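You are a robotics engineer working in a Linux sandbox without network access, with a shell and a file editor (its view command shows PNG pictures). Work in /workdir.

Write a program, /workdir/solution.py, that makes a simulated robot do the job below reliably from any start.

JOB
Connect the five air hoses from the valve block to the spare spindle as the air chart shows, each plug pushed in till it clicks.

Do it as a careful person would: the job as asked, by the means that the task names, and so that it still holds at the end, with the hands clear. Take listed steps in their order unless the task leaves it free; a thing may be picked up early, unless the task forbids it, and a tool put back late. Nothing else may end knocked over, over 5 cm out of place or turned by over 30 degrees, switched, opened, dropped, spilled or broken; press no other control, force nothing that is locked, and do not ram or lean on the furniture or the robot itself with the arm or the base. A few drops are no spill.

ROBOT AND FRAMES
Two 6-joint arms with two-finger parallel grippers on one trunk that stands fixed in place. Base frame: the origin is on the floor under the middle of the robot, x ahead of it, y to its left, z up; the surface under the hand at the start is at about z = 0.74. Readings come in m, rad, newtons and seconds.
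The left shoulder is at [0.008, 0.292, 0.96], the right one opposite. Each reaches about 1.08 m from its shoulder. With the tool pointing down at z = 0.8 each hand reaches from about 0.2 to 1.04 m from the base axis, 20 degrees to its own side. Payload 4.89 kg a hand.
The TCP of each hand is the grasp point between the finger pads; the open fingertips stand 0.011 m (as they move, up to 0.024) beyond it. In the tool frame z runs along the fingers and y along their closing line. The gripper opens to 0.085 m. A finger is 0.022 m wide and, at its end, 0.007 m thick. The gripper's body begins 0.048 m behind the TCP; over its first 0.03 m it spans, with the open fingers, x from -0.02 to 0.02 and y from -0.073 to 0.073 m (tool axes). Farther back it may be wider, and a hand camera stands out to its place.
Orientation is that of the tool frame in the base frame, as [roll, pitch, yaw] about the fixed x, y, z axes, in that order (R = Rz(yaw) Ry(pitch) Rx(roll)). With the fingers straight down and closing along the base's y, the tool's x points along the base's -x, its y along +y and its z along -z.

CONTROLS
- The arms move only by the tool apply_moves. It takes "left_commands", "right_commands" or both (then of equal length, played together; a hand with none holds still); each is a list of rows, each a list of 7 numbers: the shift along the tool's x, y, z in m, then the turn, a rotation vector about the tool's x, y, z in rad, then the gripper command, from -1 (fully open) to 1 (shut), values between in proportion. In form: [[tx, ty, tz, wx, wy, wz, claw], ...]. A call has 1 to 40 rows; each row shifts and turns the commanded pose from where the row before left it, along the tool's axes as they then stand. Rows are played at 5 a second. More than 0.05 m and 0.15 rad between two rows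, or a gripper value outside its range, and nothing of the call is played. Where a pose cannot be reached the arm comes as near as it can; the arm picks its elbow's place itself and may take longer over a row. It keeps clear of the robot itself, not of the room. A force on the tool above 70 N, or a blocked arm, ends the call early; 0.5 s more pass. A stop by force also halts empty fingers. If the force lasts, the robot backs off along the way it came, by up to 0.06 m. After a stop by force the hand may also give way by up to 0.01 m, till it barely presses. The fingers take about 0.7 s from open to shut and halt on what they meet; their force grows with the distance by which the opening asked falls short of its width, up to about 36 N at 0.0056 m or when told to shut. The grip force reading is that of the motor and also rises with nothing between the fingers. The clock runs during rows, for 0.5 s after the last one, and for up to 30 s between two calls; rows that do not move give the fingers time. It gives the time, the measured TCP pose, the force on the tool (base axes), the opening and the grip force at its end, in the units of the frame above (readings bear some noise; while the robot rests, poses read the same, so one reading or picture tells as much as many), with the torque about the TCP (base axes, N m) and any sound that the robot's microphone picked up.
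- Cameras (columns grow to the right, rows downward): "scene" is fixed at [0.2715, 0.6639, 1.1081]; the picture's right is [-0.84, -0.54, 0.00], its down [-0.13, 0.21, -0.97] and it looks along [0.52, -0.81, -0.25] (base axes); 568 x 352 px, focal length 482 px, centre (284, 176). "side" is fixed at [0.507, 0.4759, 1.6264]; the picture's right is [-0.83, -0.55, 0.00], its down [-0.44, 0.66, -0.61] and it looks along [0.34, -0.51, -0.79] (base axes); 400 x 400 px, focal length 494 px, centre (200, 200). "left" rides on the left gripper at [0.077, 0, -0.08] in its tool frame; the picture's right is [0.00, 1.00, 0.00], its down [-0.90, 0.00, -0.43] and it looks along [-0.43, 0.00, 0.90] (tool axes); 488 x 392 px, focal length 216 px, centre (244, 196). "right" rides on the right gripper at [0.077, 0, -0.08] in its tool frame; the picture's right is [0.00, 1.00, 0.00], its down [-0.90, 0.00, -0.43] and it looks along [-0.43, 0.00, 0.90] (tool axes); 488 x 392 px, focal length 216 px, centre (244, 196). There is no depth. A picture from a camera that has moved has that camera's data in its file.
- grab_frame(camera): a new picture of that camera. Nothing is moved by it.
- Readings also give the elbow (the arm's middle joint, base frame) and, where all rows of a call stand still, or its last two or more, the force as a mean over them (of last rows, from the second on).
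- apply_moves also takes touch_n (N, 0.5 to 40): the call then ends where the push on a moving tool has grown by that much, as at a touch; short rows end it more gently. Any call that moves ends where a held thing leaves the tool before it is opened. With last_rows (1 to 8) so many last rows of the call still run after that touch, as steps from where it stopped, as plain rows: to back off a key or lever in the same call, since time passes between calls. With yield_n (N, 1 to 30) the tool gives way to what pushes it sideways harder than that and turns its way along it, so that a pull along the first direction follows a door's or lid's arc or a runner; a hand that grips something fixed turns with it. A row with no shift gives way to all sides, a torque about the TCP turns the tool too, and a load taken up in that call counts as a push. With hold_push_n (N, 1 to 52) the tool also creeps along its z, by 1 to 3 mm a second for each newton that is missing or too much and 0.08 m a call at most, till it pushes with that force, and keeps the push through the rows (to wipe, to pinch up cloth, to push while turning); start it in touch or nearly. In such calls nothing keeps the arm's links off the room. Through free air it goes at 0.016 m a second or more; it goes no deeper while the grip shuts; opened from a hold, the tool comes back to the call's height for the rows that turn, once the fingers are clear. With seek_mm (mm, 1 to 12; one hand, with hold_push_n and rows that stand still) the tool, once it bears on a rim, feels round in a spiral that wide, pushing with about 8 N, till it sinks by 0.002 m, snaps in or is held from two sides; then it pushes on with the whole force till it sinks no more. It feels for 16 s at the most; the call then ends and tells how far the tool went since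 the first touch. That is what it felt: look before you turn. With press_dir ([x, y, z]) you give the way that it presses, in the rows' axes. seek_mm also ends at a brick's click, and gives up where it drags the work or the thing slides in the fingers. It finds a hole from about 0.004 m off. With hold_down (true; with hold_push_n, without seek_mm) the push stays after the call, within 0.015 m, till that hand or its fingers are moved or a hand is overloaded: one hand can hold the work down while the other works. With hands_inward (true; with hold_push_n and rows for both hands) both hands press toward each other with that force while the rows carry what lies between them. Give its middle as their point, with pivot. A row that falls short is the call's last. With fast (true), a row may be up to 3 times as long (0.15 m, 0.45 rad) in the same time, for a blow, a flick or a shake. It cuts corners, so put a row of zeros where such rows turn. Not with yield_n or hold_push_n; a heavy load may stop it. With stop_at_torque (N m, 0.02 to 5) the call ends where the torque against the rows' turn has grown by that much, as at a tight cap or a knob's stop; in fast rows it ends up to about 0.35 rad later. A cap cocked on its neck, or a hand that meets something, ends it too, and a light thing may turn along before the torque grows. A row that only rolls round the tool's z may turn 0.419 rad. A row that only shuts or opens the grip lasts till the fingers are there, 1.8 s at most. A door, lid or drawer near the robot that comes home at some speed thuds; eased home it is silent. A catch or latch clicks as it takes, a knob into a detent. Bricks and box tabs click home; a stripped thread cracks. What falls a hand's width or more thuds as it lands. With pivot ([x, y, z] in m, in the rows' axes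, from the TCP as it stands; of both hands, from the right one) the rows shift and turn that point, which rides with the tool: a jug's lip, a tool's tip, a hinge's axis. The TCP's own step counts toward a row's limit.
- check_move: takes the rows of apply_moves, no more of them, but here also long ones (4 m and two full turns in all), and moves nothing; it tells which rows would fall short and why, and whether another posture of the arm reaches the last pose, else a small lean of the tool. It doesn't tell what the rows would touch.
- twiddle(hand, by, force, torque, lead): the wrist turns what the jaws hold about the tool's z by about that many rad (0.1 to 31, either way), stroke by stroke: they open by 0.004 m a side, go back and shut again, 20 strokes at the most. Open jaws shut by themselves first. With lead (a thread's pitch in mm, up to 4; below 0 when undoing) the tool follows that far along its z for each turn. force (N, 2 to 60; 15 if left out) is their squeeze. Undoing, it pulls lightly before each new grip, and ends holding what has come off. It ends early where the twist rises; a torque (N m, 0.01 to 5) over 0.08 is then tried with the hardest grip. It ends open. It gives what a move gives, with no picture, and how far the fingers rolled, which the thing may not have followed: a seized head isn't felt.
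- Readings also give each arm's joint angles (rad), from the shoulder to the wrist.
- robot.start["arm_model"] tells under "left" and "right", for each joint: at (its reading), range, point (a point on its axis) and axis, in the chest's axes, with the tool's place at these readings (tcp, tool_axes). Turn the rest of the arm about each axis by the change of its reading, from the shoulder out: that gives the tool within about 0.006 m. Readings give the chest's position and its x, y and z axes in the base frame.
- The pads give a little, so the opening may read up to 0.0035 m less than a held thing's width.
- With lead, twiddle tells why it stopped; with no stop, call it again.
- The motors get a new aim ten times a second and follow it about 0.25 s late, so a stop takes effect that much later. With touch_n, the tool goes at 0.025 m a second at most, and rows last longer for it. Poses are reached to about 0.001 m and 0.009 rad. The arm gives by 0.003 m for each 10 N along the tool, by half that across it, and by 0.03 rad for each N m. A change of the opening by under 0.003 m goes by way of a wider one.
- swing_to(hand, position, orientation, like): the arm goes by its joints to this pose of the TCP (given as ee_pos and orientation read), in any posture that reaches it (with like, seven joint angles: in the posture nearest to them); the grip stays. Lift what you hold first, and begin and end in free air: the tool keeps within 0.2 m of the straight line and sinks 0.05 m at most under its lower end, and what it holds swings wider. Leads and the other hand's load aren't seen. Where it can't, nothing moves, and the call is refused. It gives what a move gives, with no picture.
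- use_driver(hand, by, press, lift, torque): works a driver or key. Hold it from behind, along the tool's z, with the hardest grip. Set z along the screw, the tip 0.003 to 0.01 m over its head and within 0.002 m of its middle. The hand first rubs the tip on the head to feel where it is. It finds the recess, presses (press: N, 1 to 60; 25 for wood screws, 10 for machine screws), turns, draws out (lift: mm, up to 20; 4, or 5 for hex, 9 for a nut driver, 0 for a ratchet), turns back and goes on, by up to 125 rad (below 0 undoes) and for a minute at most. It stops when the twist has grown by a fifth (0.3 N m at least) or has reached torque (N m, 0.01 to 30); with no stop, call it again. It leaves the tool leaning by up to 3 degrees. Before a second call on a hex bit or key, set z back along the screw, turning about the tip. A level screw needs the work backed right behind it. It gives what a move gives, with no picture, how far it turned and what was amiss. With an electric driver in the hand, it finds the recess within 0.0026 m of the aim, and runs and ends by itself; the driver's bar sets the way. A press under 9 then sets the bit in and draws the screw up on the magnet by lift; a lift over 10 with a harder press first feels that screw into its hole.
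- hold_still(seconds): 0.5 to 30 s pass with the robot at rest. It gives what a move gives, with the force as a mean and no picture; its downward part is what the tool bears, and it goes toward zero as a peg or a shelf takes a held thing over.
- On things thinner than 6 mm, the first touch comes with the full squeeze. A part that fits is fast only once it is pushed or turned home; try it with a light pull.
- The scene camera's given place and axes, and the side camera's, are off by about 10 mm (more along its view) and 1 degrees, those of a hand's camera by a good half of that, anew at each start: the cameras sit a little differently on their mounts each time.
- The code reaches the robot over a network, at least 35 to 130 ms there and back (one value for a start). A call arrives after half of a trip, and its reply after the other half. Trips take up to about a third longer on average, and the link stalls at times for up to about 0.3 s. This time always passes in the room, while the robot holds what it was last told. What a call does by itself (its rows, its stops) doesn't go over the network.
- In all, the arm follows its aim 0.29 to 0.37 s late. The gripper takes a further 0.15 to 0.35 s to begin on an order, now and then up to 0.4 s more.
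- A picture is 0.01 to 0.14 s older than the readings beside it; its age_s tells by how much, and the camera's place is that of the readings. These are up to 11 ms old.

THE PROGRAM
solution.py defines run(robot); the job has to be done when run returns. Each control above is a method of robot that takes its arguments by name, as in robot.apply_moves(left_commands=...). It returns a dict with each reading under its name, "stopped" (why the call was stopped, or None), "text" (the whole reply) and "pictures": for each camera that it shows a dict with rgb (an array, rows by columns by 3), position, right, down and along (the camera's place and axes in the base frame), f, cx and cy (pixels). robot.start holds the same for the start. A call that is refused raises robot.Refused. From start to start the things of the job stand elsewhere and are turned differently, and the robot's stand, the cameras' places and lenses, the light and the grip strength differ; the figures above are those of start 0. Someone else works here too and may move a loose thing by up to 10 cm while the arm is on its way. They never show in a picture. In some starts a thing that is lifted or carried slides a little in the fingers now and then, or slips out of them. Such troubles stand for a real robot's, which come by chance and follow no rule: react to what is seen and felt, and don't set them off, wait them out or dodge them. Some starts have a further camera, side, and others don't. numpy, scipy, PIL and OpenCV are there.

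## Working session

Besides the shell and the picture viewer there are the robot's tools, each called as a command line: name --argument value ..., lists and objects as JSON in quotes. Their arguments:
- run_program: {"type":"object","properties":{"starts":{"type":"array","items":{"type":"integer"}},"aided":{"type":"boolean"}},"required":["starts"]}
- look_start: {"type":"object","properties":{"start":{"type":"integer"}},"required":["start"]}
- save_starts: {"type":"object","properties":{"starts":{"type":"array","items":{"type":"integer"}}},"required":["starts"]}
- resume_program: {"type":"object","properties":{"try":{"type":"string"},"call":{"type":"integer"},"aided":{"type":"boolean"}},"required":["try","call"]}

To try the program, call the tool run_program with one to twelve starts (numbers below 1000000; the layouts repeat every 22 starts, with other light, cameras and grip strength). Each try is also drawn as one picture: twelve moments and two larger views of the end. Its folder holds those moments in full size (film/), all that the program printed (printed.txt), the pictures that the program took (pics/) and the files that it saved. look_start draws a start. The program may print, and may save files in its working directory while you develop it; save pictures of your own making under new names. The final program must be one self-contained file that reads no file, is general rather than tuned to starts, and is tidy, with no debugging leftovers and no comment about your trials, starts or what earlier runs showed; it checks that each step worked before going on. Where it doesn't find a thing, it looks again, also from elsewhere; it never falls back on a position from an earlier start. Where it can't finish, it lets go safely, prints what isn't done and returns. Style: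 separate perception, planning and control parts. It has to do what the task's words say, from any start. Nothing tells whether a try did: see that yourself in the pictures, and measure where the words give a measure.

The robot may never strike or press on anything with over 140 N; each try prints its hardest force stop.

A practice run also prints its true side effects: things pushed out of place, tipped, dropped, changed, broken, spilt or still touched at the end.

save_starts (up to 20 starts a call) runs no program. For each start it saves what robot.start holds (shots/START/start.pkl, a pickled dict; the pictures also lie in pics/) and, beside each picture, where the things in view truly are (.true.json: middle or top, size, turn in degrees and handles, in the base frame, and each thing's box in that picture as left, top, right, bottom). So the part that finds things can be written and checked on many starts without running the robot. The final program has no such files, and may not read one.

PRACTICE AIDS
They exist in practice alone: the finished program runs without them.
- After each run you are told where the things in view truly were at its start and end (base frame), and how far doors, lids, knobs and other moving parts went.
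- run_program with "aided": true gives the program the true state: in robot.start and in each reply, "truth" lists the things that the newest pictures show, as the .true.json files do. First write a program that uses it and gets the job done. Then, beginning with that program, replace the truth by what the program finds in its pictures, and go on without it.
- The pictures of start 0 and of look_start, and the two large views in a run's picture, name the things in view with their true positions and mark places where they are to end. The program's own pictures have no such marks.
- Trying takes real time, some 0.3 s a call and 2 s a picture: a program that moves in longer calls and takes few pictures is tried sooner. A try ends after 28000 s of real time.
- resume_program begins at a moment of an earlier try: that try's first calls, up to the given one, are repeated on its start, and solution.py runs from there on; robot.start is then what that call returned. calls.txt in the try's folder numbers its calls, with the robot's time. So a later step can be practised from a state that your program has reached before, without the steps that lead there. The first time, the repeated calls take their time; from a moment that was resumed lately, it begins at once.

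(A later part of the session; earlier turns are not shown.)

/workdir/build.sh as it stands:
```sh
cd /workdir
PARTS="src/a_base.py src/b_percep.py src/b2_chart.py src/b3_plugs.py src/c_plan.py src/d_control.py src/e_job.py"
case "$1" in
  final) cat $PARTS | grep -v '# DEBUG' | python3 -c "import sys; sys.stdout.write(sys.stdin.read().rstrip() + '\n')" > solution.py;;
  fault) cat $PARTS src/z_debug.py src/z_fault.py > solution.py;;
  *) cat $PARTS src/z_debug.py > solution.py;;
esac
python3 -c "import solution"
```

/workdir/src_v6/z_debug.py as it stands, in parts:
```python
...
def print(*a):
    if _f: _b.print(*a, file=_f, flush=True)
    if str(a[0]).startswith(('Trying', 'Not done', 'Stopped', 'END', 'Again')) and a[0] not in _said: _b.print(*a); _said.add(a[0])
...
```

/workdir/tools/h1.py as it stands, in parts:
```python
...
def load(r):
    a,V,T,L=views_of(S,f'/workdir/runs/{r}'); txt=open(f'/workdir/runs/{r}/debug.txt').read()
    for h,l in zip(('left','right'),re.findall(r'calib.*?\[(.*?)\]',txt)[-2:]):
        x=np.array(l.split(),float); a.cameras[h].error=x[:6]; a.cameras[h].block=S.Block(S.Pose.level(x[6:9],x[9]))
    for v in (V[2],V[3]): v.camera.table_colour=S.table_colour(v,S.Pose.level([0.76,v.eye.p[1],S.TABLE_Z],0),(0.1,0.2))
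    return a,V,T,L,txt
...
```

```bash
cd /workdir; cat tools/b.sh; for s in 57 50; do echo == $s; awk '/INJECT edge/{f=1} f' runs/019_start$s/debug.txt | grep -v '^     #' | cut -c1-210 | head -70; done
```

```text
# brief log: b.sh run [n]
awk '/^     #/{match($0,/#[0-9]+/); n=substr($0,RSTART,RLENGTH); next} /^  depth|^  HELD|^  short|^calib/{next} /^PLUG/{printf "\n%s %s",n,substr($0,6); next} /^  cand/{split($0,a,"), "); printf " |%s",substr(a[1],9); next} /^  close/{printf " c%s",$2; next} {gsub(/np.float64/,""); gsub(/opening [0-9.]*/,""); gsub(/  +/," "); printf " ;%s",substr($0,1,110)}' runs/$1/debug.txt | cut -c1-260 | head -${2:-200}
== 57
PLUG INJECT edge green
  cand [(0.82, [0.657, -0.384], -1.05), (0.4, [0.593, -0.06], 1.13)]
  close 0.85 [0.0005 0.001  0.    ] 0.0
  grasp r [ 0.673 -0.409] [ 0.  0. -1.] h -1.05 r 0.0037 o 19 cost 0.12 fit None
  short 0.0001
  resting [ 0.54  -0.374] -1.05
  edge {'r': [], 'o': [(0.56, 0.134)], 'y': [], 'g': [], 'b': [(0.68, 0.09)]}
PLUG spindle red 0
  cand [(0.82, [0.86, -0.411], -1.34), (0.38, [0.749, -0.007], 1.54), (0.38, [0.826, -0.307], 2.01)]
  close 0.88 [-0.      0.0015  0.    ] 0.0
  grasp r [ 0.853 -0.409] [ 0.34  0.08 -0.94] h -1.34 r 0.008 o 22 cost 0.17 fit None
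  short -0.0011
  resting [ 0.787 -0.414] -1.34
PLUG spindle red 1
  cand [(0.83, [0.796, -0.416], -1.38), (0.83, [0.796, -0.416], -1.36), (0.36, [0.739, -0.013], 1.57)]
  close 0.86 [0. 0. 0.] 0.0
  grasp r [ 0.795 -0.412] [ 0.  0. -1.] h -1.36 r 0.008 o 28 cost 0.0 fit 0
  short -0.0006
  HELD [-0.0034  0.      0.0168] -0.3 0.0
  depth 0.0107 False [ 0.0107  0.     -0.0003]
  depth 0.016 True [ 0.016   0.0002 -0.0004]
  depth 0.016 True [ 0.016   0.0002 -0.0004]
  depth 0.016 True [ 0.016   0.0002 -0.0004]
  edge {'r': [], 'o': [(0.54, 0.134)], 'y': [], 'g': [], 'b': [(0.69, 0.074)]}
PLUG spindle blue 0
  cand [(0.83, [0.66, -0.319], -1.34), (0.41, [0.64, -0.042], 1.36), (0.39, [0.638, -0.191], 1.59)]
  close 0.85 [0.0015 0.0005 0.    ] 0.0
  grasp r [ 0.66  -0.317] [ 0.  0. -1.] h -1.34 r 0.008 o 28 cost 0.07 fit 0
  short 0.0048
  HELD [-0.0034 -0.      0.0223] 0.5 0.0
  depth 0.0107 False [ 0.0107  0.0002 -0.0002]
  depth 0.0158 True [ 0.0158  0.     -0.0004]
  depth 0.0158 True [ 0.0158  0.     -0.0004]
  depth 0.0158 True [ 0.0158  0.     -0.0004]
  edge {'r': [], 'o': [(0.53, 0.134)], 'y': [], 'g': [], 'b': []}
PLUG spindle green 0
  cand []
  cand [(0.55, [0.876, 0.059], 1.5), (0.39, [0.601, 0.042], -2.69), (0.46, [0.879, 0.057], -0.03), (0.4, [0.719, 0.06], 0.02)]
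  cand []
Trying again: the green hose can't be gripped as it lies.
PLUG spindle green 1
  cand []
  cand [(0.55, [0.876, 0.06], 1.5), (0.39, [0.601, 0.042], -2.69), (0.47, [0.878, 0.057], -0.03), (0.4, [0.721, 0.052], -0.19)]
  cand []
Trying again: the green hose does not lie as it seemed to.
  edge {'r': [], 'o': [(0.51, 0.134)], 'y': [], 'g': [], 'b': []}
PLUG spindle orange 0
  cand [(0.86, [0.725, -0.546], -1.38), (0.58, [0.872, 0.015], -1.75), (0.53, [0.873, 0.011], -0.09), (0.44, [0.716, -0.061], -2.32)]
  close 0.89 [0.0005 0.0005 0.    ] 0.0
  grasp r [ 0.724 -0.541] [ 0.03 -0.15 -0.99] h -1.38 r 0.008 o 28 cost 0.02 fit 0.15
  short -0.0003
  HELD [-0.0028 -0.      0.019 ] -0.1 0.15
  depth 0.0112 False [0.0112 0.0001 0.0001]
  depth 0.0162 True [ 0.0162  0.0002 -0.0003]
  depth 0.0162 True [ 0.0162  0.0002 -0.0003]
  depth 0.0162 True [ 0.0162  0.0002 -0.0003]
PLUG spindle green 2
  cand []
  cand [(0.54, [0.875, 0.06], -1.64), (0.39, [0.601, 0.042], -2.69), (0.45, [0.878, 0.057], -0.03), (0.4, [0.721, 0.052], -0.19)]
  cand []
Trying again: the green hose does not lie as it seemed to.
  edge {'r': [], 'o': [], 'y': [], 'g': [], 'b': []}
PLUG spindle yellow 0
  cand [(0.8, [0.807, -0.327], -0.82)]
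  grasp r [ 0.767 -0.283] [ 0.  0. -1.] h -0.78 r 0.003 o 18 cost 0.15 fit None
  short 0.0002
  resting [ 0.755 -0.32 ] -0.78
PLUG spindle yellow 1
  cand [(0.81, [0.796, -0.367], -0.79), (0.38, [0.65, -0.071], -1.43), (0.38, [0.65, -0.072], -1.43)]
  close 0.87 [-0.0005  0.0005  0.    ] 0.0
== 50
PLUG INJECT edge yellow
  cand [(0.8, [0.824, -0.282], -1.45)]
  close 0.87 [-0.0005  0.0005  0.    ] 0.0
  grasp r [ 0.824 -0.278] [ 0.  0. -1.] h -1.45 r 0.008 o 28 cost 0.08 fit None
  short 0.0004
  resting [ 0.526 -0.191] -1.45
  edge {'r': [], 'o': [], 'y': [(0.46, 0.071)], 'g': [(0.65, 0.116)], 'b': [(0.7, 0.066)]}
PLUG spindle red 0
  cand [(0.82, [0.755, -0.28], -1.08), (0.4, [0.667, -0.025], 1.57)]
  close 0.86 [ 0.0005 -0.0005  0.    ] 0.0
  grasp r [ 0.753 -0.277] [ 0.  0. -1.] h -1.08 r 0.008 o 28 cost 0.0 fit 0
  short 0.0002
  HELD [-0.0041  0.      0.0161] -1.5 0.0
  depth 0.0029 False [0.0029 0.     0.0011]
  depth 0.0029 False [0.0029 0.     0.0011]
  depth 0.0157 True [ 0.0157 -0.0002 -0.0006]
  depth 0.0157 True [ 0.0157 -0.0002 -0.0006]
  edge {'r': [], 'o': [], 'y': [], 'g': [(0.66, 0.114)], 'b': [(0.68, 0.066)]}
PLUG spindle blue 0
  cand [(0.82, [0.651, -0.246], -1.57), (0.82, [0.651, -0.246], -1.57), (0.41, [0.654, -0.102], -1.83), (0.36, [0.669, -0.025], -1.82)]
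  close 0.84 [0.001 0.    0.   ] 0.0
  grasp r [ 0.651 -0.244] [ 0.  0. -1.] h -1.57 r 0.008 o 28 cost 0.07 fit 0
  short 0.0058
  HELD [-0.0032  0.      0.0218] -0.3 0.0
  depth 0.0098 False [ 0.0098 -0.0002  0.0001]
  depth 0.0152 True [ 0.0152 -0.0001 -0.0002]
  depth 0.0152 True [ 0.0152 -0.0001 -0.0002]
  depth 0.0152 True [ 0.0152 -0.0001 -0.0002]
  edge {'r': [], 'o': [], 'y': [], 'g': [(0.59, 0.114)], 'b': []}
PLUG spindle green 0
  cand [(0.8, [0.7, -0.367], -1.68), (0.8, [0.7, -0.368], -1.69), (0.32, [0.72, -0.135], -1.55)]
  close 0.84 [0. 0. 0.] 0.0
  grasp r [ 0.7   -0.364] [ 0.  0. -1.] h -1.69 r 0.008 o 22 cost 0.06 fit 0
  short 0.0007
  HELD [-0.0037 -0.      0.0164] -1.0 0.0
  depth 0.0036 False [ 0.0036 -0.0001  0.0009]
  depth 0.0036 False [ 0.0036 -0.0001  0.0009]
  depth 0.0158 True [ 0.0158 -0.0001 -0.0004]
  depth 0.0158 True [ 0.0158 -0.0001 -0.0004]
  edge {'r': [], 'o': [], 'y': [], 'g': [], 'b': []}
PLUG spindle orange 0
  cand [(0.86, [0.731, -0.417], -1.57), (0.59, [0.875, 0.113], -1.64), (0.52, [0.875, 0.11], -0.09), (0.49, [0.735, 0.088], 0.35)]
  close 0.88 [-0.0005 -0.      0.    ] 0.0
  grasp r [ 0.731 -0.413] [ 0.  0. -1.] h -1.57 r 0.008 o 28 cost 0.0 fit 0
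  short 0.0003
  HELD [-0.0032  0.      0.0159] -1.0 0.0
  depth 0.0091 False [0.0091 0.0001 0.0012]
  depth 0.0151 True [ 0.0151 -0.      0.0005]
  depth 0.0151 True [ 0.0151 -0.      0.0005]
  depth 0.0151 True [ 0.0151 -0.      0.0005]
  edge {'r': [], 'o': [], 'y': [], 'g': [], 'b': []}
PLUG spindle yellow 0
  cand [(0.49, [0.661, 0.033], 1.08)]
  cand [(0.67, [0.87, 0.216], -0.07), (0.49, [0.661, 0.028], 1.12), (0.44, [0.782, 0.215], 0.31), (0.4, [0.687, 0.125], 1.36)]
  cand [(0.41, [0.644, 0.007], 0.96)]
  grasp r [ 0.633 -0.022] [ 0.  0. -1.] h 0.87 r 0.003 o 18 cost 0.15 fit None
  short 0.0008
  resting [ 0.699 -0.019] 0.87
PLUG spindle yellow 1
  cand [(0.5, [0.664, 0.045], 1.05)]
  cand [(0.66, [0.87, 0.217], -0.07), (0.49, [0.662, 0.037], 1.05), (0.45, [0.773, 0.209], 0.24), (0.44, [0.74, 0.196], -2.69)]
  cand [(0.4, [0.632, -0.006], 0.72)]
  close 0.5 [-0.0155 -0.005   0.    ] -0.03
  hidden 0.49162695 0.23463121
Trying again: the yellow hose does not lie as it seemed to.
PLUG spindle yellow 2
  cand [(0.5, [0.663, 0.044], 1.05)]
  cand [(0.66, [0.87, 0.215], -0.07), (0.49, [0.662, 0.036], 1.05), (0.45, [0.773, 0.208], 0.24), (0.45, [0.742, 0.196], -2.72)]
  cand [(0.39, [0.63, -0.009], 0.72)]
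  close 0.42 [-0.0506  0.0263  0.    ] 2.72
```

View /workdir/runs/019_start57/film.png

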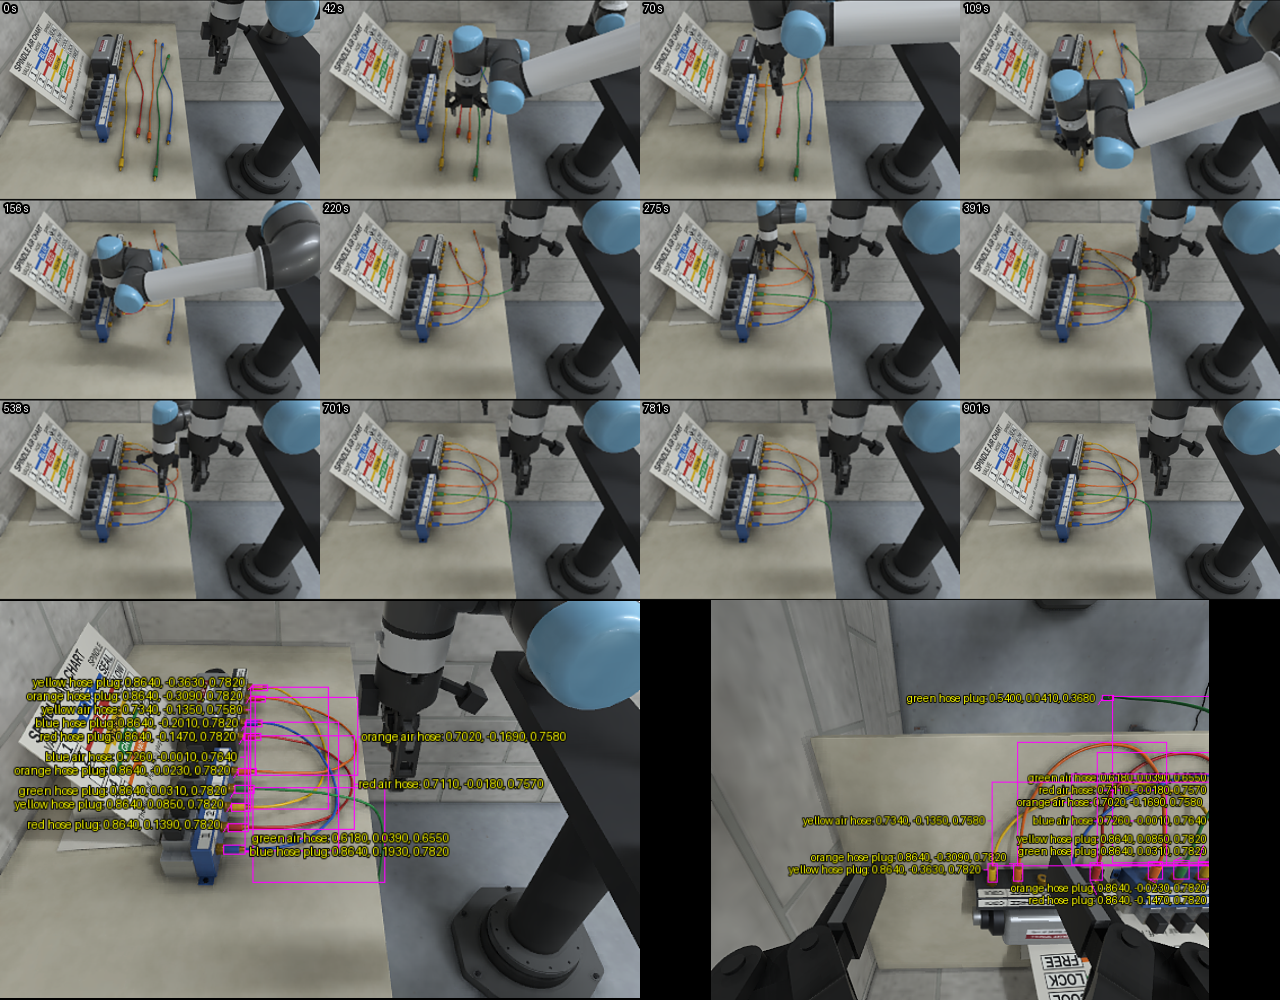

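```bash
cd /workdir; sed -i 's/^MODE = .*/MODE = ("drop",)/' src/z_fault.py; sh build.sh fault
```

```text
(no output)
```

run_program --starts '[44,50,52,54,55,57,58,59]' --aided true

```text
start 44: the program ran to its end; ended at 628 s after 343 calls; force stops 0; side effects: none; picture: runs/020_start44/film.png
truly, at the start (base frame, m): green air hose middle [0.698, -0.087, 0.744]; green hose plug middle [0.765, 0.237, 0.748], turned 166.0 degrees; green hose plug middle [0.693, -0.417, 0.748], turned 8.0 degrees; blue air hose middle [0.66, -0.234, 0.744]; blue hose plug middle [0.68, 0.087, 0.748], turned -2.0 degrees; blue hose plug middle [0.637, -0.555, 0.748], turned 179.0 degrees; orange air hose middle [0.807, -0.29, 0.744]; orange hose plug middle [0.783, 0.04, 0.748], turned 174.0 degrees; orange hose plug middle [0.865, -0.617, 0.748], turned 10.0 degrees; red air hose middle [0.712, -0.098, 0.745]; red hose plug middle [0.705, 0.22, 0.748], turned 173.0 degrees; red hose plug middle [0.755, -0.415, 0.748], turned 5.0 degrees; yellow air hose middle [0.85, -0.065, 0.744]; yellow hose plug middle [0.89, 0.266, 0.748], turned -6.0 degrees; yellow hose plug middle [0.801, -0.394, 0.748], turned 179.0 degrees
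truly, at the end (base frame, m): green air hose middle [0.708, -0.188, 0.762]; green hose plug middle [0.864, -0.069, 0.782], turned -89.0 degrees; green hose plug middle [0.864, -0.355, 0.782], turned -90.0 degrees; blue air hose middle [0.724, -0.102, 0.77]; blue hose plug middle [0.864, 0.093, 0.782], turned -90.0 degrees; blue hose plug middle [0.864, -0.301, 0.782], turned -91.0 degrees; orange air hose middle [0.713, -0.237, 0.758]; orange hose plug middle [0.864, -0.123, 0.782], turned -91.0 degrees; orange hose plug middle [0.864, -0.409, 0.782], turned -90.0 degrees; red air hose middle [0.713, -0.128, 0.761]; red hose plug middle [0.864, 0.039, 0.782], turned -89.0 degrees; red hose plug middle [0.864, -0.247, 0.782], turned -91.0 degrees; yellow air hose middle [0.732, -0.238, 0.76]; yellow hose plug middle [0.864, -0.015, 0.782], turned -89.0 degrees; yellow hose plug middle [0.864, -0.463, 0.782], turned -90.0 degrees
Trying again: injected drop.
END t 627.9 calls 343 cpu 51

start 50: the program ran to its end; ended at 473 s after 261 calls; force stops 0; side effects: none; picture: runs/020_start50/film.png
truly, at the start (base frame, m): green air hose middle [0.637, -0.005, 0.744]; green hose plug middle [0.653, 0.328, 0.748], turned -2.0 degrees; green hose plug middle [0.619, -0.338, 0.748], turned 176.0 degrees; blue air hose middle [0.672, -0.043, 0.744]; blue hose plug middle [0.686, 0.278, 0.748], turned 0.0 degrees; blue hose plug middle [0.654, -0.364, 0.748], turned 176.0 degrees; orange air hose middle [0.709, 0.022, 0.744]; orange hose plug middle [0.701, 0.355, 0.748], turned -176.0 degrees; orange hose plug middle [0.717, -0.311, 0.748], turned 2.0 degrees; red air hose middle [0.763, -0.028, 0.746]; red hose plug middle [0.79, 0.292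, 0.748], turned 175.0 degrees; red hose plug middle [0.784, -0.346, 0.748], turned 11.0 degrees; yellow air hose middle [0.771, 0.076, 0.744]; yellow hose plug middle [0.751, 0.402, 0.748], turned -11.0 degrees; yellow hose plug middle [0.792, -0.25, 0.748], turned 170.0 degrees
truly, at the end (base frame, m): green air hose middle [0.703, -0.024, 0.761]; green hose plug middle [0.864, 0.131, 0.782], turned -60.0 degrees; green hose plug middle [0.864, -0.155, 0.782], turned 90.0 degrees; blue air hose middle [0.726, 0.097, 0.764]; blue hose plug middle [0.864, 0.293, 0.782], turned -80.0 degrees; blue hose plug middle [0.864, -0.101, 0.782], turned -94.0 degrees; orange air hose middle [0.702, -0.071, 0.759]; orange hose plug middle [0.864, 0.077, 0.782], turned 82.0 degrees; orange hose plug middle [0.864, -0.209, 0.782], turned -8.0 degrees; red air hose middle [0.727, 0.053, 0.758]; red hose plug middle [0.864, 0.239, 0.782], turned 88.0 degrees; red hose plug middle [0.864, -0.047, 0.782], turned 127.0 degrees; yellow air hose middle [0.734, -0.025, 0.759]; yellow hose plug middle [0.864, 0.185, 0.782], turned -90.0 degrees; yellow hose plug middle [0.864, -0.263, 0.782], turned -93.0 degrees
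Trying again: injected drop.
END t 473.1 calls 261 cpu 38

start 52: the program ran to its end; ended at 575 s after 301 calls; force stops 0; side effects: none; picture: runs/020_start52/film.png
truly, at the start (base frame, m): green air hose middle [0.638, -0.069, 0.744]; green hose plug middle [0.643, 0.264, 0.748], turned 0.0 degrees; green hose plug middle [0.631, -0.403, 0.748], turned 178.0 degrees; blue air hose middle [0.68, -0.035, 0.744]; blue hose plug middle [0.689, 0.287, 0.748], turned 150.0 degrees; blue hose plug middle [0.67, -0.356, 0.748], turned 7.0 degrees; orange air hose middle [0.86, -0.202, 0.744]; orange hose plug middle [0.841, 0.131, 0.748], turned 0.0 degrees; orange hose plug middle [0.877, -0.534, 0.748], turned -178.0 degrees; red air hose middle [0.804, -0.101, 0.744]; red hose plug middle [0.756, 0.217, 0.748], turned 10.0 degrees; red hose plug middle [0.844, -0.419, 0.748], turned -177.0 degrees; yellow air hose middle [0.851, 0.014, 0.746]; yellow hose plug middle [0.891, 0.345, 0.748], turned -3.0 degrees; yellow hose plug middle [0.801, -0.316, 0.748], turned 172.0 degrees
truly, at the end (base frame, m): green air hose middle [0.702, -0.118, 0.761]; green hose plug middle [0.864, 0.031, 0.782], turned -87.0 degrees; green hose plug middle [0.864, -0.255, 0.782], turned -85.0 degrees; blue air hose middle [0.726, -0.002, 0.766]; blue hose plug middle [0.864, 0.193, 0.782], turned -80.0 degrees; blue hose plug middle [0.864, -0.201, 0.782], turned -90.0 degrees; orange air hose middle [0.703, -0.171, 0.759]; orange hose plug middle [0.864, -0.023, 0.782], turned -90.0 degrees; orange hose plug middle [0.864, -0.309, 0.782], turned -91.0 degrees; red air hose middle [0.715, -0.013, 0.757]; red hose plug middle [0.864, 0.139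, 0.782], turned 87.0 degrees; red hose plug middle [0.864, -0.147, 0.782], turned 87.0 degrees; yellow air hose middle [0.733, -0.137, 0.762]; yellow hose plug middle [0.864, 0.085, 0.782], turned 90.0 degrees; yellow hose plug middle [0.864, -0.363, 0.782], turned 90.0 degrees
Trying again: injected drop.
END t 575.0 calls 301 cpu 43

start 54: the program ran to its end; ended at 478 s after 274 calls; force stops 0; side effects: none; picture: runs/020_start54/film.png
truly, at the start (base frame, m): green air hose middle [0.653, -0.046, 0.744]; green hose plug middle [0.654, 0.288, 0.748], turned 1.0 degrees; green hose plug middle [0.651, -0.379, 0.748], turned 179.0 degrees; blue air hose middle [0.689, -0.093, 0.744]; blue hose plug middle [0.689, 0.229, 0.748], turned 152.0 degrees; blue hose plug middle [0.69, -0.414, 0.748], turned 9.0 degrees; orange air hose middle [0.733, -0.105, 0.744]; orange hose plug middle [0.73, 0.229, 0.748], turned 1.0 degrees; orange hose plug middle [0.734, -0.438, 0.748], turned 180.0 degrees; red air hose middle [0.852, 0.041, 0.744]; red hose plug middle [0.868, 0.362, 0.748], turned 176.0 degrees; red hose plug middle [0.838, -0.28, 0.748], turned -2.0 degrees; yellow air hose middle [0.813, -0.105, 0.744]; yellow hose plug middle [0.837, 0.227, 0.748], turned -3.0 degrees; yellow hose plug middle [0.787, -0.438, 0.748], turned 175.0 degrees
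truly, at the end (base frame, m): green air hose middle [0.702, -0.107, 0.761]; green hose plug middle [0.864, 0.031, 0.782], turned -90.0 degrees; green hose plug middle [0.864, -0.255, 0.782], turned -92.0 degrees; blue air hose middle [0.726, -0.003, 0.764]; blue hose plug middle [0.864, 0.193, 0.782], turned -56.0 degrees; blue hose plug middle [0.864, -0.201, 0.782], turned -92.0 degrees; orange air hose middle [0.704, -0.187, 0.759]; orange hose plug middle [0.864, -0.023, 0.782], turned -89.0 degrees; orange hose plug middle [0.864, -0.309, 0.782], turned -90.0 degrees; red air hose middle [0.711, 0.001, 0.755]; red hose plug middle [0.864, 0.139, 0.782], turned -67.0 degrees; red hose plug middle [0.864, -0.147, 0.782], turned -95.0 degrees; yellow air hose middle [0.734, -0.142, 0.759]; yellow hose plug middle [0.864, 0.085, 0.782], turned 75.0 degrees; yellow hose plug middle [0.864, -0.363, 0.782], turned -101.0 degrees
Trying again: injected drop.
END t 478.3 calls 274 cpu 43

start 55: the program ran to its end; ended at 646 s after 351 calls; force stops 0; side effects: none; picture: runs/020_start55/film.png
truly, at the start (base frame, m): green air hose middle [0.703, 0.083, 0.745]; green hose plug middle [0.747, 0.413, 0.748], turned 172.0 degrees; green hose plug middle [0.649, -0.246, 0.748], turned -8.0 degrees; blue air hose middle [0.648, 0.085, 0.744]; blue hose plug middle [0.623, 0.405, 0.748], turned -176.0 degrees; blue hose plug middle [0.716, -0.227, 0.748], turned 19.0 degrees; orange air hose middle [0.733, -0.006, 0.745]; orange hose plug middle [0.717, 0.327, 0.748], turned -8.0 degrees; orange hose plug middle [0.741, -0.339, 0.748], turned -179.0 degrees; red air hose middle [0.84, -0.116, 0.744]; red hose plug middle [0.831, 0.206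, 0.748], turned -176.0 degrees; red hose plug middle [0.843, -0.437, 0.748], turned 1.0 degrees; yellow air hose middle [0.854, 0.05, 0.744]; yellow hose plug middle [0.847, 0.384, 0.748], turned 2.0 degrees; yellow hose plug middle [0.858, -0.283, 0.748], turned -180.0 degrees
truly, at the end (base frame, m): green air hose middle [0.702, -0.057, 0.762]; green hose plug middle [0.864, 0.081, 0.782], turned 89.0 degrees; green hose plug middle [0.864, -0.205, 0.782], turned 93.0 degrees; blue air hose middle [0.726, 0.047, 0.764]; blue hose plug middle [0.864, 0.243, 0.782], turned -89.0 degrees; blue hose plug middle [0.864, -0.151, 0.782], turned -90.0 degrees; orange air hose middle [0.703, -0.129, 0.759]; orange hose plug middle [0.863, 0.027, 0.782], turned 89.0 degrees; orange hose plug middle [0.864, -0.259, 0.782], turned 89.0 degrees; red air hose middle [0.712, 0.033, 0.756]; red hose plug middle [0.864, 0.189, 0.782], turned 85.0 degrees; red hose plug middle [0.864, -0.097, 0.782], turned -63.0 degrees; yellow air hose middle [0.733, -0.086, 0.758]; yellow hose plug middle [0.864, 0.135, 0.782], turned -90.0 degrees; yellow hose plug middle [0.864, -0.313, 0.782], turned -92.0 degrees
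Trying again: injected drop.
Trying again: the fingers shut on nothing.
END t 646.0 calls 351 cpu 52

start 57: the program ran to its end; ended at 758 s after 399 calls; force stops 0; side effects: none; picture: runs/020_start57/film.png
truly, at the start (base frame, m): green air hose middle [0.696, 0.036, 0.745]; green hose plug middle [0.715, 0.368, 0.748], turned 173.0 degrees; green hose plug middle [0.649, -0.292, 0.748], turned -16.0 degrees; blue air hose middle [0.667, -0.086, 0.744]; blue hose plug middle [0.667, 0.232, 0.748], turned 171.0 degrees; blue hose plug middle [0.678, -0.405, 0.748], turned -6.0 degrees; orange air hose middle [0.729, -0.111, 0.744]; orange hose plug middle [0.739, 0.223, 0.748], turned -1.0 degrees; orange hose plug middle [0.717, -0.444, 0.748], turned 177.0 degrees; red air hose middle [0.805, -0.116, 0.745]; red hose plug middle [0.781, 0.201, 0.748], turned -3.0 degrees; red hose plug middle [0.862, -0.431, 0.748], turned -173.0 degrees; yellow air hose middle [0.836, 0.001, 0.744]; yellow hose plug middle [0.83, 0.334, 0.748], turned 1.0 degrees; yellow hose plug middle [0.795, -0.326, 0.748], turned 159.0 degrees
truly, at the end (base frame, m): green air hose middle [0.703, -0.101, 0.763]; green hose plug middle [0.864, 0.031, 0.782], turned -84.0 degrees; green hose plug middle [0.864, -0.255, 0.782], turned -91.0 degrees; blue air hose middle [0.726, -0.002, 0.762]; blue hose plug middle [0.864, 0.193, 0.782], turned -78.0 degrees; blue hose plug middle [0.864, -0.201, 0.782], turned -91.0 degrees; orange air hose middle [0.741, -0.23, 0.777]; orange hose plug middle [0.864, -0.023, 0.782], turned -87.0 degrees; orange hose plug middle [0.864, -0.309, 0.782], turned -89.0 degrees; red air hose middle [0.717, -0.03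, 0.758]; red hose plug middle [0.864, 0.139, 0.782], turned 90.0 degrees; red hose plug middle [0.864, -0.147, 0.782], turned 90.0 degrees; yellow air hose middle [0.735, -0.133, 0.759]; yellow hose plug middle [0.864, 0.085, 0.782], turned -88.0 degrees; yellow hose plug middle [0.864, -0.363, 0.782], turned -89.0 degrees
Trying again: injected drop.
Trying again: the blue plug has slid in the fingers.
Trying again: the fingers came down on something.
END t 758.2 calls 399 cpu 56

start 58: the program ran to its end; ended at 606 s after 349 calls; force stops 0; side effects: none; picture: runs/020_start58/film.png
truly, at the start (base frame, m): green air hose middle [0.651, -0.049, 0.744]; green hose plug middle [0.652, 0.284, 0.748], turned 1.0 degrees; green hose plug middle [0.649, -0.383, 0.748], turned 179.0 degrees; blue air hose middle [0.713, 0.002, 0.744]; blue hose plug middle [0.718, 0.323, 0.748], turned 15.0 degrees; blue hose plug middle [0.708, -0.32, 0.748], turned 107.0 degrees; orange air hose middle [0.842, 0.013, 0.744]; orange hose plug middle [0.814, 0.344, 0.748], turned -174.0 degrees; orange hose plug middle [0.854, -0.32, 0.748], turned 2.0 degrees; red air hose middle [0.773, -0.105, 0.744]; red hose plug middle [0.766, 0.217, 0.748], turned -179.0 degrees; red hose plug middle [0.783, -0.426, 0.748], turned 2.0 degrees; yellow air hose middle [0.79, -0.137, 0.746]; yellow hose plug middle [0.692, 0.18, 0.748], turned -148.0 degrees; yellow hose plug middle [0.852, -0.464, 0.748], turned 7.0 degrees
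truly, at the end (base frame, m): green air hose middle [0.702, -0.107, 0.761]; green hose plug middle [0.864, 0.031, 0.782], turned -87.0 degrees; green hose plug middle [0.864, -0.255, 0.782], turned -94.0 degrees; blue air hose middle [0.727, -0.002, 0.763]; blue hose plug middle [0.864, 0.193, 0.782], turned 24.0 degrees; blue hose plug middle [0.864, -0.201, 0.782], turned -91.0 degrees; orange air hose middle [0.705, -0.188, 0.758]; orange hose plug middle [0.864, -0.023, 0.782], turned -89.0 degrees; orange hose plug middle [0.864, -0.309, 0.782], turned -89.0 degrees; red air hose middle [0.711, -0.013, 0.758]; red hose plug middle [0.864, 0.139, 0.782], turned 68.0 degrees; red hose plug middle [0.864, -0.147, 0.782], turned -93.0 degrees; yellow air hose middle [0.734, -0.141, 0.757]; yellow hose plug middle [0.864, 0.085, 0.782], turned 91.0 degrees; yellow hose plug middle [0.864, -0.363, 0.782], turned -97.0 degrees
Trying again: injected drop.
Trying again: the orange plug did not click in.
Trying again: the green plug did not click in.
END t 605.8 calls 349 cpu 47

start 59: the program ran to its end; ended at 483 s after 270 calls; force stops 0; side effects: none; picture: runs/020_start59/film.png
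truly, at the start (base frame, m): green air hose middle [0.628, -0.111, 0.744]; green hose plug middle [0.617, 0.222, 0.748], turned 3.0 degrees; green hose plug middle [0.636, -0.445, 0.748], turned -179.0 degrees; blue air hose middle [0.68, -0.018, 0.744]; blue hose plug middle [0.688, 0.303, 0.748], turned 150.0 degrees; blue hose plug middle [0.672, -0.34, 0.748], turned 7.0 degrees; orange air hose middle [0.758, -0.172, 0.744]; orange hose plug middle [0.72, 0.159, 0.748], turned 8.0 degrees; orange hose plug middle [0.796, -0.504, 0.748], turned -175.0 degrees; red air hose middle [0.848, -0.008, 0.744]; red hose plug middle [0.901, 0.309, 0.748], turned -10.0 degrees; red hose plug middle [0.803, -0.327, 0.748], turned 171.0 degrees; yellow air hose middle [0.826, -0.05, 0.745]; yellow hose plug middle [0.816, 0.281, 0.748], turned -6.0 degrees; yellow hose plug middle [0.827, -0.381, 0.748], turned 170.0 degrees
truly, at the end (base frame, m): green air hose middle [0.702, -0.115, 0.761]; green hose plug middle [0.864, 0.031, 0.782], turned -90.0 degrees; green hose plug middle [0.864, -0.255, 0.782], turned -91.0 degrees; blue air hose middle [0.725, -0.002, 0.766]; blue hose plug middle [0.864, 0.193, 0.782], turned -102.0 degrees; blue hose plug middle [0.864, -0.201, 0.782], turned -90.0 degrees; orange air hose middle [0.702, -0.171, 0.759]; orange hose plug middle [0.864, -0.023, 0.782], turned -89.0 degrees; orange hose plug middle [0.864, -0.309, 0.782], turned -89.0 degrees; red air hose middle [0.71, -0.009, 0.758]; red hose plug middle [0.864, 0.139, 0.782], turned 85.0 degrees; red hose plug middle [0.864, -0.147, 0.782], turned 78.0 degrees; yellow air hose middle [0.733, -0.138, 0.758]; yellow hose plug middle [0.864, 0.085, 0.782], turned -88.0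 degrees; yellow hose plug middle [0.864, -0.363, 0.782], turned -89.0 degrees
Trying again: injected drop.
END t 483.3 calls 270 cpu 39
```

```bash
cd /workdir; grep -c 'INJECT drop' runs/020_*/debug.txt; cat > tools/chk.py <<'EOF'
# counts of snaps, retries and largest forces for each run given
import sys, pickle, numpy as np
for d in sys.argv[1:]:
    L = pickle.load(open(d + '/log.pkl', 'rb'))
    F = max(np.linalg.norm(r[h + '_wrist_force']) for n, k, r in L['calls'] if n == 'apply_moves' for h in ('left', 'right'))
    heard = [l for n, k, r in L['calls'] if n == 'apply_moves' for l in r['text'].splitlines() if l.startswith('heard')]
    from collections import Counter
    print(d, 'maxF', round(F, 1), dict(Counter(h[:40] for h in heard)))
EOF
python3 tools/chk.py runs/020_*; sh tools/b.sh 020_start58; sh tools/b.sh 020_start57
```

```text
runs/020_start44/debug.txt:7
runs/020_start50/debug.txt:3
runs/020_start52/debug.txt:3
runs/020_start54/debug.txt:4
runs/020_start55/debug.txt:6
runs/020_start57/debug.txt:7
runs/020_start58/debug.txt:7
runs/020_start59/debug.txt:3
runs/020_start44 maxF 5.3 {'heard: thud': 4, 'heard: snap': 10}
runs/020_start50 maxF 23.5 {'heard: snap': 10, 'heard: thud': 2}
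runs/020_start52 maxF 21.0 {'heard: snap': 10, 'heard: thud': 2}
runs/020_start54 maxF 5.9 {'heard: snap': 10, 'heard: thud': 3}
runs/020_start55 maxF 5.8 {'heard: thud': 5, 'heard: snap': 10}
runs/020_start57 maxF 4.1 {'heard: snap': 10, 'heard: thud': 4}
runs/020_start58 maxF 19.8 {'heard: thud': 7, 'heard: snap': 10}
runs/020_start59 maxF 5.0 {'heard: snap': 10, 'heard: thud': 3}
 ; edge {'r': [], 'o': [], 'y': [], 'g': [(0.58, 0.062)], 'b': [(0.64, 0.122)]}
#23 valve orange 0 |(0.84, [0.816, 0.343], 1.68 c0.89 ; grasp l [0.814 0.34 ] [ 0. 0. -1.] h 1.68 r 0.008 o 28 cost 0.0 fit 0 ; INJECT drop orange 0.51 0.0 ;Trying again: injected drop.
#37 valve orange 1 |(0.82, [0.781, 0.211], 1.54 ; grasp l [ 0.797 -0.1 ] [ 0.09 0.04 -1. ] h 1.95 r 0.003 o 12 cost 0.37 fit None ; resting [ 0.762 -0.146] 1.95
#49 valve orange 2 |(0.85, [0.779, 0.165], 1.5 c0.87 ; grasp l [0.778 0.164] [ 0. 0. -1.] h 1.5 r 0.008 o 28 cost 0.06 fit 0 ; INJECT drop orange 0.44 0.0001 ;Trying again: injected drop.
#63 valve orange 3 |(0.8, [0.783, 0.12], 1.15 c0.87 ; grasp l [0.782 0.12 ] [ 0. 0. -1.] h 1.12 r 0.008 o 28 cost 0.06 fit 0 ;Trying again: the orange plug did not click in. ; edge {'r': [], 'o': [], 'y': [], 'g': [(0.57, 0.064)], 'b': [(0.64, 0.122)]}
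#82 valve green 0 |(0.8, [0.652, 0.283], 1.57 c0.83 ; grasp l [0.651 0.28 ] [ 0. 0. -1.] h 1.57 r 0.008 o 28 cost 0.0 fit 0
#98 valve orange 4 ; gaps {'orange': (3.9)} ; gaps {'orange': (3.9)} ; edge {'r': [], 'o': [], 'y': [], 'g': [(0.58, 0.074)], 'b': [(0.64, 0.122)]}
#110 valve yellow 0 |(0.83, [0.695, 0.178], 1.94 c0.84 ; grasp l [0.694 0.176] [ 0. 0. -1.] h 1.94 r 0.008 o 28 cost 0.06 fit 0 ; edge {'r': [], 'o': [], 'y': [], 'g': [(0.58, 0.074)], 'b': [(0.64, 0.122)]}
#127 valve red 0 |(0.8, [0.785, 0.211], 1.41 c0.85 ; grasp l [0.783 0.209] [ 0. 0. -1.] h 1.41 r 0.008 o 28 cost 0.0 fit 0 ; edge {'r': [], 'o': [], 'y': [], 'g': [(0.58, 0.074)], 'b': [(0.65, 0.122)]}
#144 valve blue 0 |(0.8, [0.717, 0.32], 1.5 c0.85 ; grasp l [0.717 0.317] [ 0. 0. -1.] h 1.5 r 0.008 o 28 cost 0.0 fit 0 ; INJECT drop blue 0.31 0.0 ;Trying again: injected drop.
#158 valve blue 1 |(0.8, [0.705, 0.327], 1.5 c0.84 ; grasp l [0.703 0.323] [ 0. 0. -1.] h 1.48 r 0.008 o 28 cost 0.0 fit 0 ; INJECT drop blue 0.31 0.0003 ;Trying again: injected drop.
#172 valve blue 2 |(0.8, [0.737, 0.329], 1.24 c0.84 ; grasp l [0.735 0.325] [ 0. 0. -1.] h 1.24 r 0.008 o 28 cost 0.0 fit 0 ; edge {'r': [], 'o': [], 'y': [], 'g': [(0.58, 0.074)], 'b': [(0.64, 0.124)]}
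#189 spindle red 0 |(0.79, [0.779, -0.407], -1.54 c0.86 ; grasp r [ 0.779 -0.404] [ 0. 0. -1.] h -1.54 r 0.008 o 28 cost 0.0 fit 0 ; edge {'r': [], 'o': [], 'y': [], 'g': [(0.57, 0.074)], 'b': [(0.61, 0.106)]}
#208 spindle blue 0 |(0.76, [0.693, -0.277], -1.12 c0.82 ; grasp r [ 0.692 -0.275] [ 0. 0. -1.] h -1.12 r 0.008 o 28 cost 0.0 fit 0 ; edge {'r': [], 'o': [], 'y': [], 'g': [(0.59, 0.072)], 'b': []}
#226 spindle green 0 |(0.79, [0.659, -0.449], -1.31)] c0.81 ; grasp r [ 0.659 -0.447] [ 0. 0. -1.] h -1.31 r 0.008 o 28 cost 0.0 fit 0 ; INJECT drop green 0.01 0.0002 ;Trying again: injected drop.
#240 spindle green 1 |(0.81, [0.624, -0.468], -1.47 c0.81 ; grasp r [ 0.623 -0.464] [ 0. 0. -1.] h -1.47 r 0.008 o 28 cost 0.0 fit 0 ; INJECT drop green 0.83 0.0 ;Trying again: injected drop.
#254 spindle green 2 |(0.69, [0.794, -0.309], -0.37 c0.81 ; grasp r [ 0.791 -0.308] [ 0. 0. -1.] h -0.33 r 0.008 o 28 cost 0.08 fit 0 ;Trying again: the green plug did not click in.
#270 spindle green 3 ; gaps {'green': (4.0)} ; gaps {'green': (3.9)} ; edge {'r': [], 'o': [], 'y': [], 'g': [], 'b': []}
#283 spindle orange 0 |(0.8, [0.895, -0.445], -0.82 c0.88 ; grasp r [ 0.886 -0.447] [ 0.26 0.24 -0.94] h -0.82 r 0.008 o 22 cost 0.17 fit None ; resting [ 0.787 -0.485] -1.12
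#295 spindle orange 1 |(0.83, [0.798, -0.489], -0.93 c0.88 ; grasp r [ 0.796 -0.486] [ 0. 0. -1.] h -0.93 r 0.008 o 28 cost 0.0 fit 0 ; edge {'r': [], 'o': [], 'y': [], 'g': [], 'b': []}
#313 spindle yellow 0 |(0.76, [0.836, -0.448], -1.15)] c0.86 ; grasp r [ 0.835 -0.445] [ 0. 0. -1.] h -1.15 r 0.008 o 28 cost 0.0 fit 0 ; INJECT drop yellow 0.05 0.0 ;Trying again: injected drop.
#327 spindle yellow 1 |(0.77, [0.829, -0.457], -1.19)] c0.85 ; grasp r [ 0.828 -0.454] [ 0. 0. -1.] h -1.19 r 0.008 o 28 cost 0.0 fit 0 ; gaps {'red': (-0.5), 'orange': (0.5), 'yellow': (-0.0), 'green': (-1.0), 'blue': (-0.5)} ; gaps {'red': (-1.6), 'orange': 
 ; edge {'r': [], 'o': [(0.69, 0.132)], 'y': [], 'g': [(0.67, 0.064)], 'b': [(0.62, 0.094)]}
#23 valve orange 0 |(0.87, [0.739, 0.22], 1.54 c0.88 ; grasp l [0.739 0.218] [ 0. 0. -1.] h 1.54 r 0.008 o 28 cost 0.0 fit 0 ; edge {'r': [], 'o': [(0.52, 0.138)], 'y': [], 'g': [(0.65, 0.062)], 'b': [(0.62, 0.092)]}
#40 valve green 0 |(0.78, [0.714, 0.368], 1.47 c0.83 ; grasp l [0.713 0.364] [ 0. 0. -1.] h 1.47 r 0.008 o 28 cost 0.0 fit 0 ; edge {'r': [], 'o': [(0.56, 0.136)], 'y': [], 'g': [(0.65, 0.072)], 'b': [(0.63, 0.094)]}
#57 valve yellow 0 |(0.82, [0.831, 0.331], 1.57 c0.85 ; grasp l [0.83 0.328] [ 0. 0. -1.] h 1.57 r 0.008 o 28 cost 0.0 fit 0 ; edge {'r': [], 'o': [(0.56, 0.136)], 'y': [], 'g': [(0.66, 0.072)], 'b': [(0.63, 0.094)]}
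#74 valve red 0 |(0.83, [0.781, 0.198], 1.5 c0.84 ; grasp l [0.781 0.197] [ 0. 0. -1.] h 1.5 r 0.008 o 28 cost 0.0 fit 0 ; INJECT drop red -0.11 0.0001 ;Trying again: injected drop.
#88 valve red 1 |(0.85, [0.784, 0.223], 1.57 c0.85 ; grasp l [0.784 0.221] [ 0. 0. -1.] h 1.57 r 0.008 o 28 cost 0.0 fit 0 ; INJECT drop red -0.07 0.0 ;Trying again: injected drop.
#102 valve red 2 |(0.8, [0.781, 0.243], 1.61 c0.86 ; grasp l [0.781 0.24 ] [ 0. 0. -1.] h 1.61 r 0.008 o 28 cost 0.0 fit 0 ; edge {'r': [], 'o': [(0.56, 0.136)], 'y': [], 'g': [(0.65, 0.07)], 'b': [(0.63, 0.094)]}
#119 valve blue 0 |(0.83, [0.665, 0.23], 1.41 c0.85 ; grasp l [0.665 0.228] [ 0. 0. -1.] h 1.41 r 0.008 o 28 cost 0.0 fit 0 ; INJECT drop blue -0.14 0.0 ;Trying again: injected drop.
#133 valve blue 1 |(0.83, [0.663, 0.249], 1.54 c0.85 ; grasp l [0.663 0.246] [ 0. 0. -1.] h 1.54 r 0.008 o 28 cost 0.0 fit 0 ; edge {'r': [], 'o': [(0.53, 0.134)], 'y': [], 'g': [(0.66, 0.07)], 'b': [(0.68, 0.088)]}
#150 spindle red 0 |(0.83, [0.859, -0.38], -1.2 ; grasp r [ 0.811 -0.276] [ 0. 0. -1.] h -1.07 r 0.003 o 18 cost 0.19 fit None ; resting [ 0.728 -0.251] -1.07
#163 spindle red 1 |(0.83, [0.788, -0.347], -1.05 c0.88 ; grasp r [ 0.803 -0.373] [ 0. 0. -1.] h -1.05 r 0.0037 o 19 cost 0.12 fit None ; resting [ 0.81 -0.31] -1.05
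#175 spindle red 2 |(0.83, [0.787, -0.295], -0.79 c0.86 ; grasp r [ 0.786 -0.293] [ 0. 0. -1.] h -0.82 r 0.008 o 28 cost 0.0 fit 0 ; INJECT drop red 0.73 0.0 ;Trying again: injected drop.
#189 spindle red 3 |(0.82, [0.821, -0.293], -0.68)] c0.85 ; grasp r [ 0.819 -0.291] [ 0. 0. -1.] h -0.72 r 0.008 o 28 cost 0.0 fit 0 ; INJECT drop red 0.01 0.0 ;Trying again: injected drop. ; edge {'r': [], 'o': [(0.53, 0.134)], 'y': [], 'g': [(0.67, 0.07)], '
#205 spindle blue 0 |(0.81, [0.667, -0.329], -1.41 c0.84 ; grasp r [ 0.668 -0.327] [ 0. 0. -1.] h -1.41 r 0.008 o 28 cost 0.05 fit 0 ;Trying again: the blue plug has slid in the fingers. ; resting [ 0.715 -0.311] -1.41
#221 spindle blue 1 |(0.81, [0.714, -0.314], -1.34 c0.84 ; grasp r [ 0.715 -0.312] [ 0. 0. -1.] h -1.34 r 0.008 o 28 cost 0.0 fit 0 ; INJECT drop blue 1.27 0.0001 ;Trying again: injected drop.
#235 spindle blue 2 |(0.79, [0.816, -0.232], -0.45 c0.84 ; grasp r [ 0.813 -0.231] [ 0. 0. -1.] h -0.45 r 0.008 o 28 cost 0.0 fit 0
#251 spindle red 4 |(0.8, [0.786, -0.342], -1.05 ; grasp r [ 0.734 -0.261] [ 0. 0. -1.] h -0.95 r 0.003 o 18 cost 0.17 fit None ; resting [ 0.744 -0.193] -0.95
#263 spindle red 5 |(0.79, [0.805, -0.265], -0.79 ; grasp r [ 0.736 -0.198] [ 0. 0. -1.] h -0.73 r 0.003 o 18 cost 0.17 fit None ; resting [ 0.656 -0.198] -0.73
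#275 spindle red 6 |(0.82, [0.732, -0.257], -0.63 c0.87 ; grasp r [ 0.757 -0.275] [ 0. 0. -1.] h -0.63 r 0.0037 o 19 cost 0.12 fit None ; resting [ 0.793 -0.258] -0.93
#287 spindle red 7 |(0.83, [0.768, -0.244], -0.56)] c0.84 ; grasp r [ 0.766 -0.242] [ 0. 0. -1.] h -0.56 r 0.008 o 28 cost 0.0 fit 0 ; edge {'r': [], 'o': [(0.66, 0.128)], 'y': [], 'g': [(0.66, 0.066)], 'b': []}
#305 spindle green 0 |(0.79, [0.65, -0.382], -1.12 ; grasp r [ 0.614 -0.312] [ 0. 0. -1.] h -1.06 r 0.003 o 12 cost 0.17 fit None ; resting [ 0.669 -0.265] -1.06
#317 spindle green 1 |(0.78, [0.706, -0.334], -0.98 c0.83 ; grasp r [ 0.706 -0.332] [ 0. 0. -1.] h -0.98 r 0.008 o 28 cost 0.0 fit 0 ; edge {'r': [], 'o': [(0.66, 0.126)], 'y': [], 'g': [], 'b': []}
#335 spindle orange 0 |(0.86, [0.712, -0.496], -1.19 c0.88 ; grasp r [ 0.711 -0.492] [ 0. 0. -1.] h -1.19 r 0.008 o 28 cost 0.0 fit 0 ; edge {'r': [], 'o': [], 'y': [], 'g': [], 'b': []}
#353 spindle yellow 0 |(0.63, [0.737, -0.292], -1.27)] |(0.85, [0.739, -0.296], -1.24 c0.88 ; grasp r [ 0.738 -0.293] [ 0. 0. -1.] h -1.24 r 0.008 o 28 cost 0.05 fit 0 ;Trying again: the fingers came down on something.
#363 spindle yellow 1 |(0.75, [0.747, -0.293], -1.15)] c0.88 ; grasp r [ 0.746 -0.292] [ 0. 0. -1.] h -1.19 r 0.008 o 22 cost 0.01 fit 0 ; INJECT drop yellow 1.05 0.0001 ;Trying again: injected drop.
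#377 spindle yellow 2 |(0.81, [0.796, -0.423], -1.08)] c0.87 ; grasp r [ 0.795 -0.419] [ 0. 0. -1.] h -1.08 r 0.008 o 28 cost 0.0 fit 0 ; gaps {'red': (0.4), 'orange': (1.4), 'yellow': (0.9), 'green': (-0.1), 'blue': (0.4)} ; gaps {'red': (-0.1), 'orange': (1.
```

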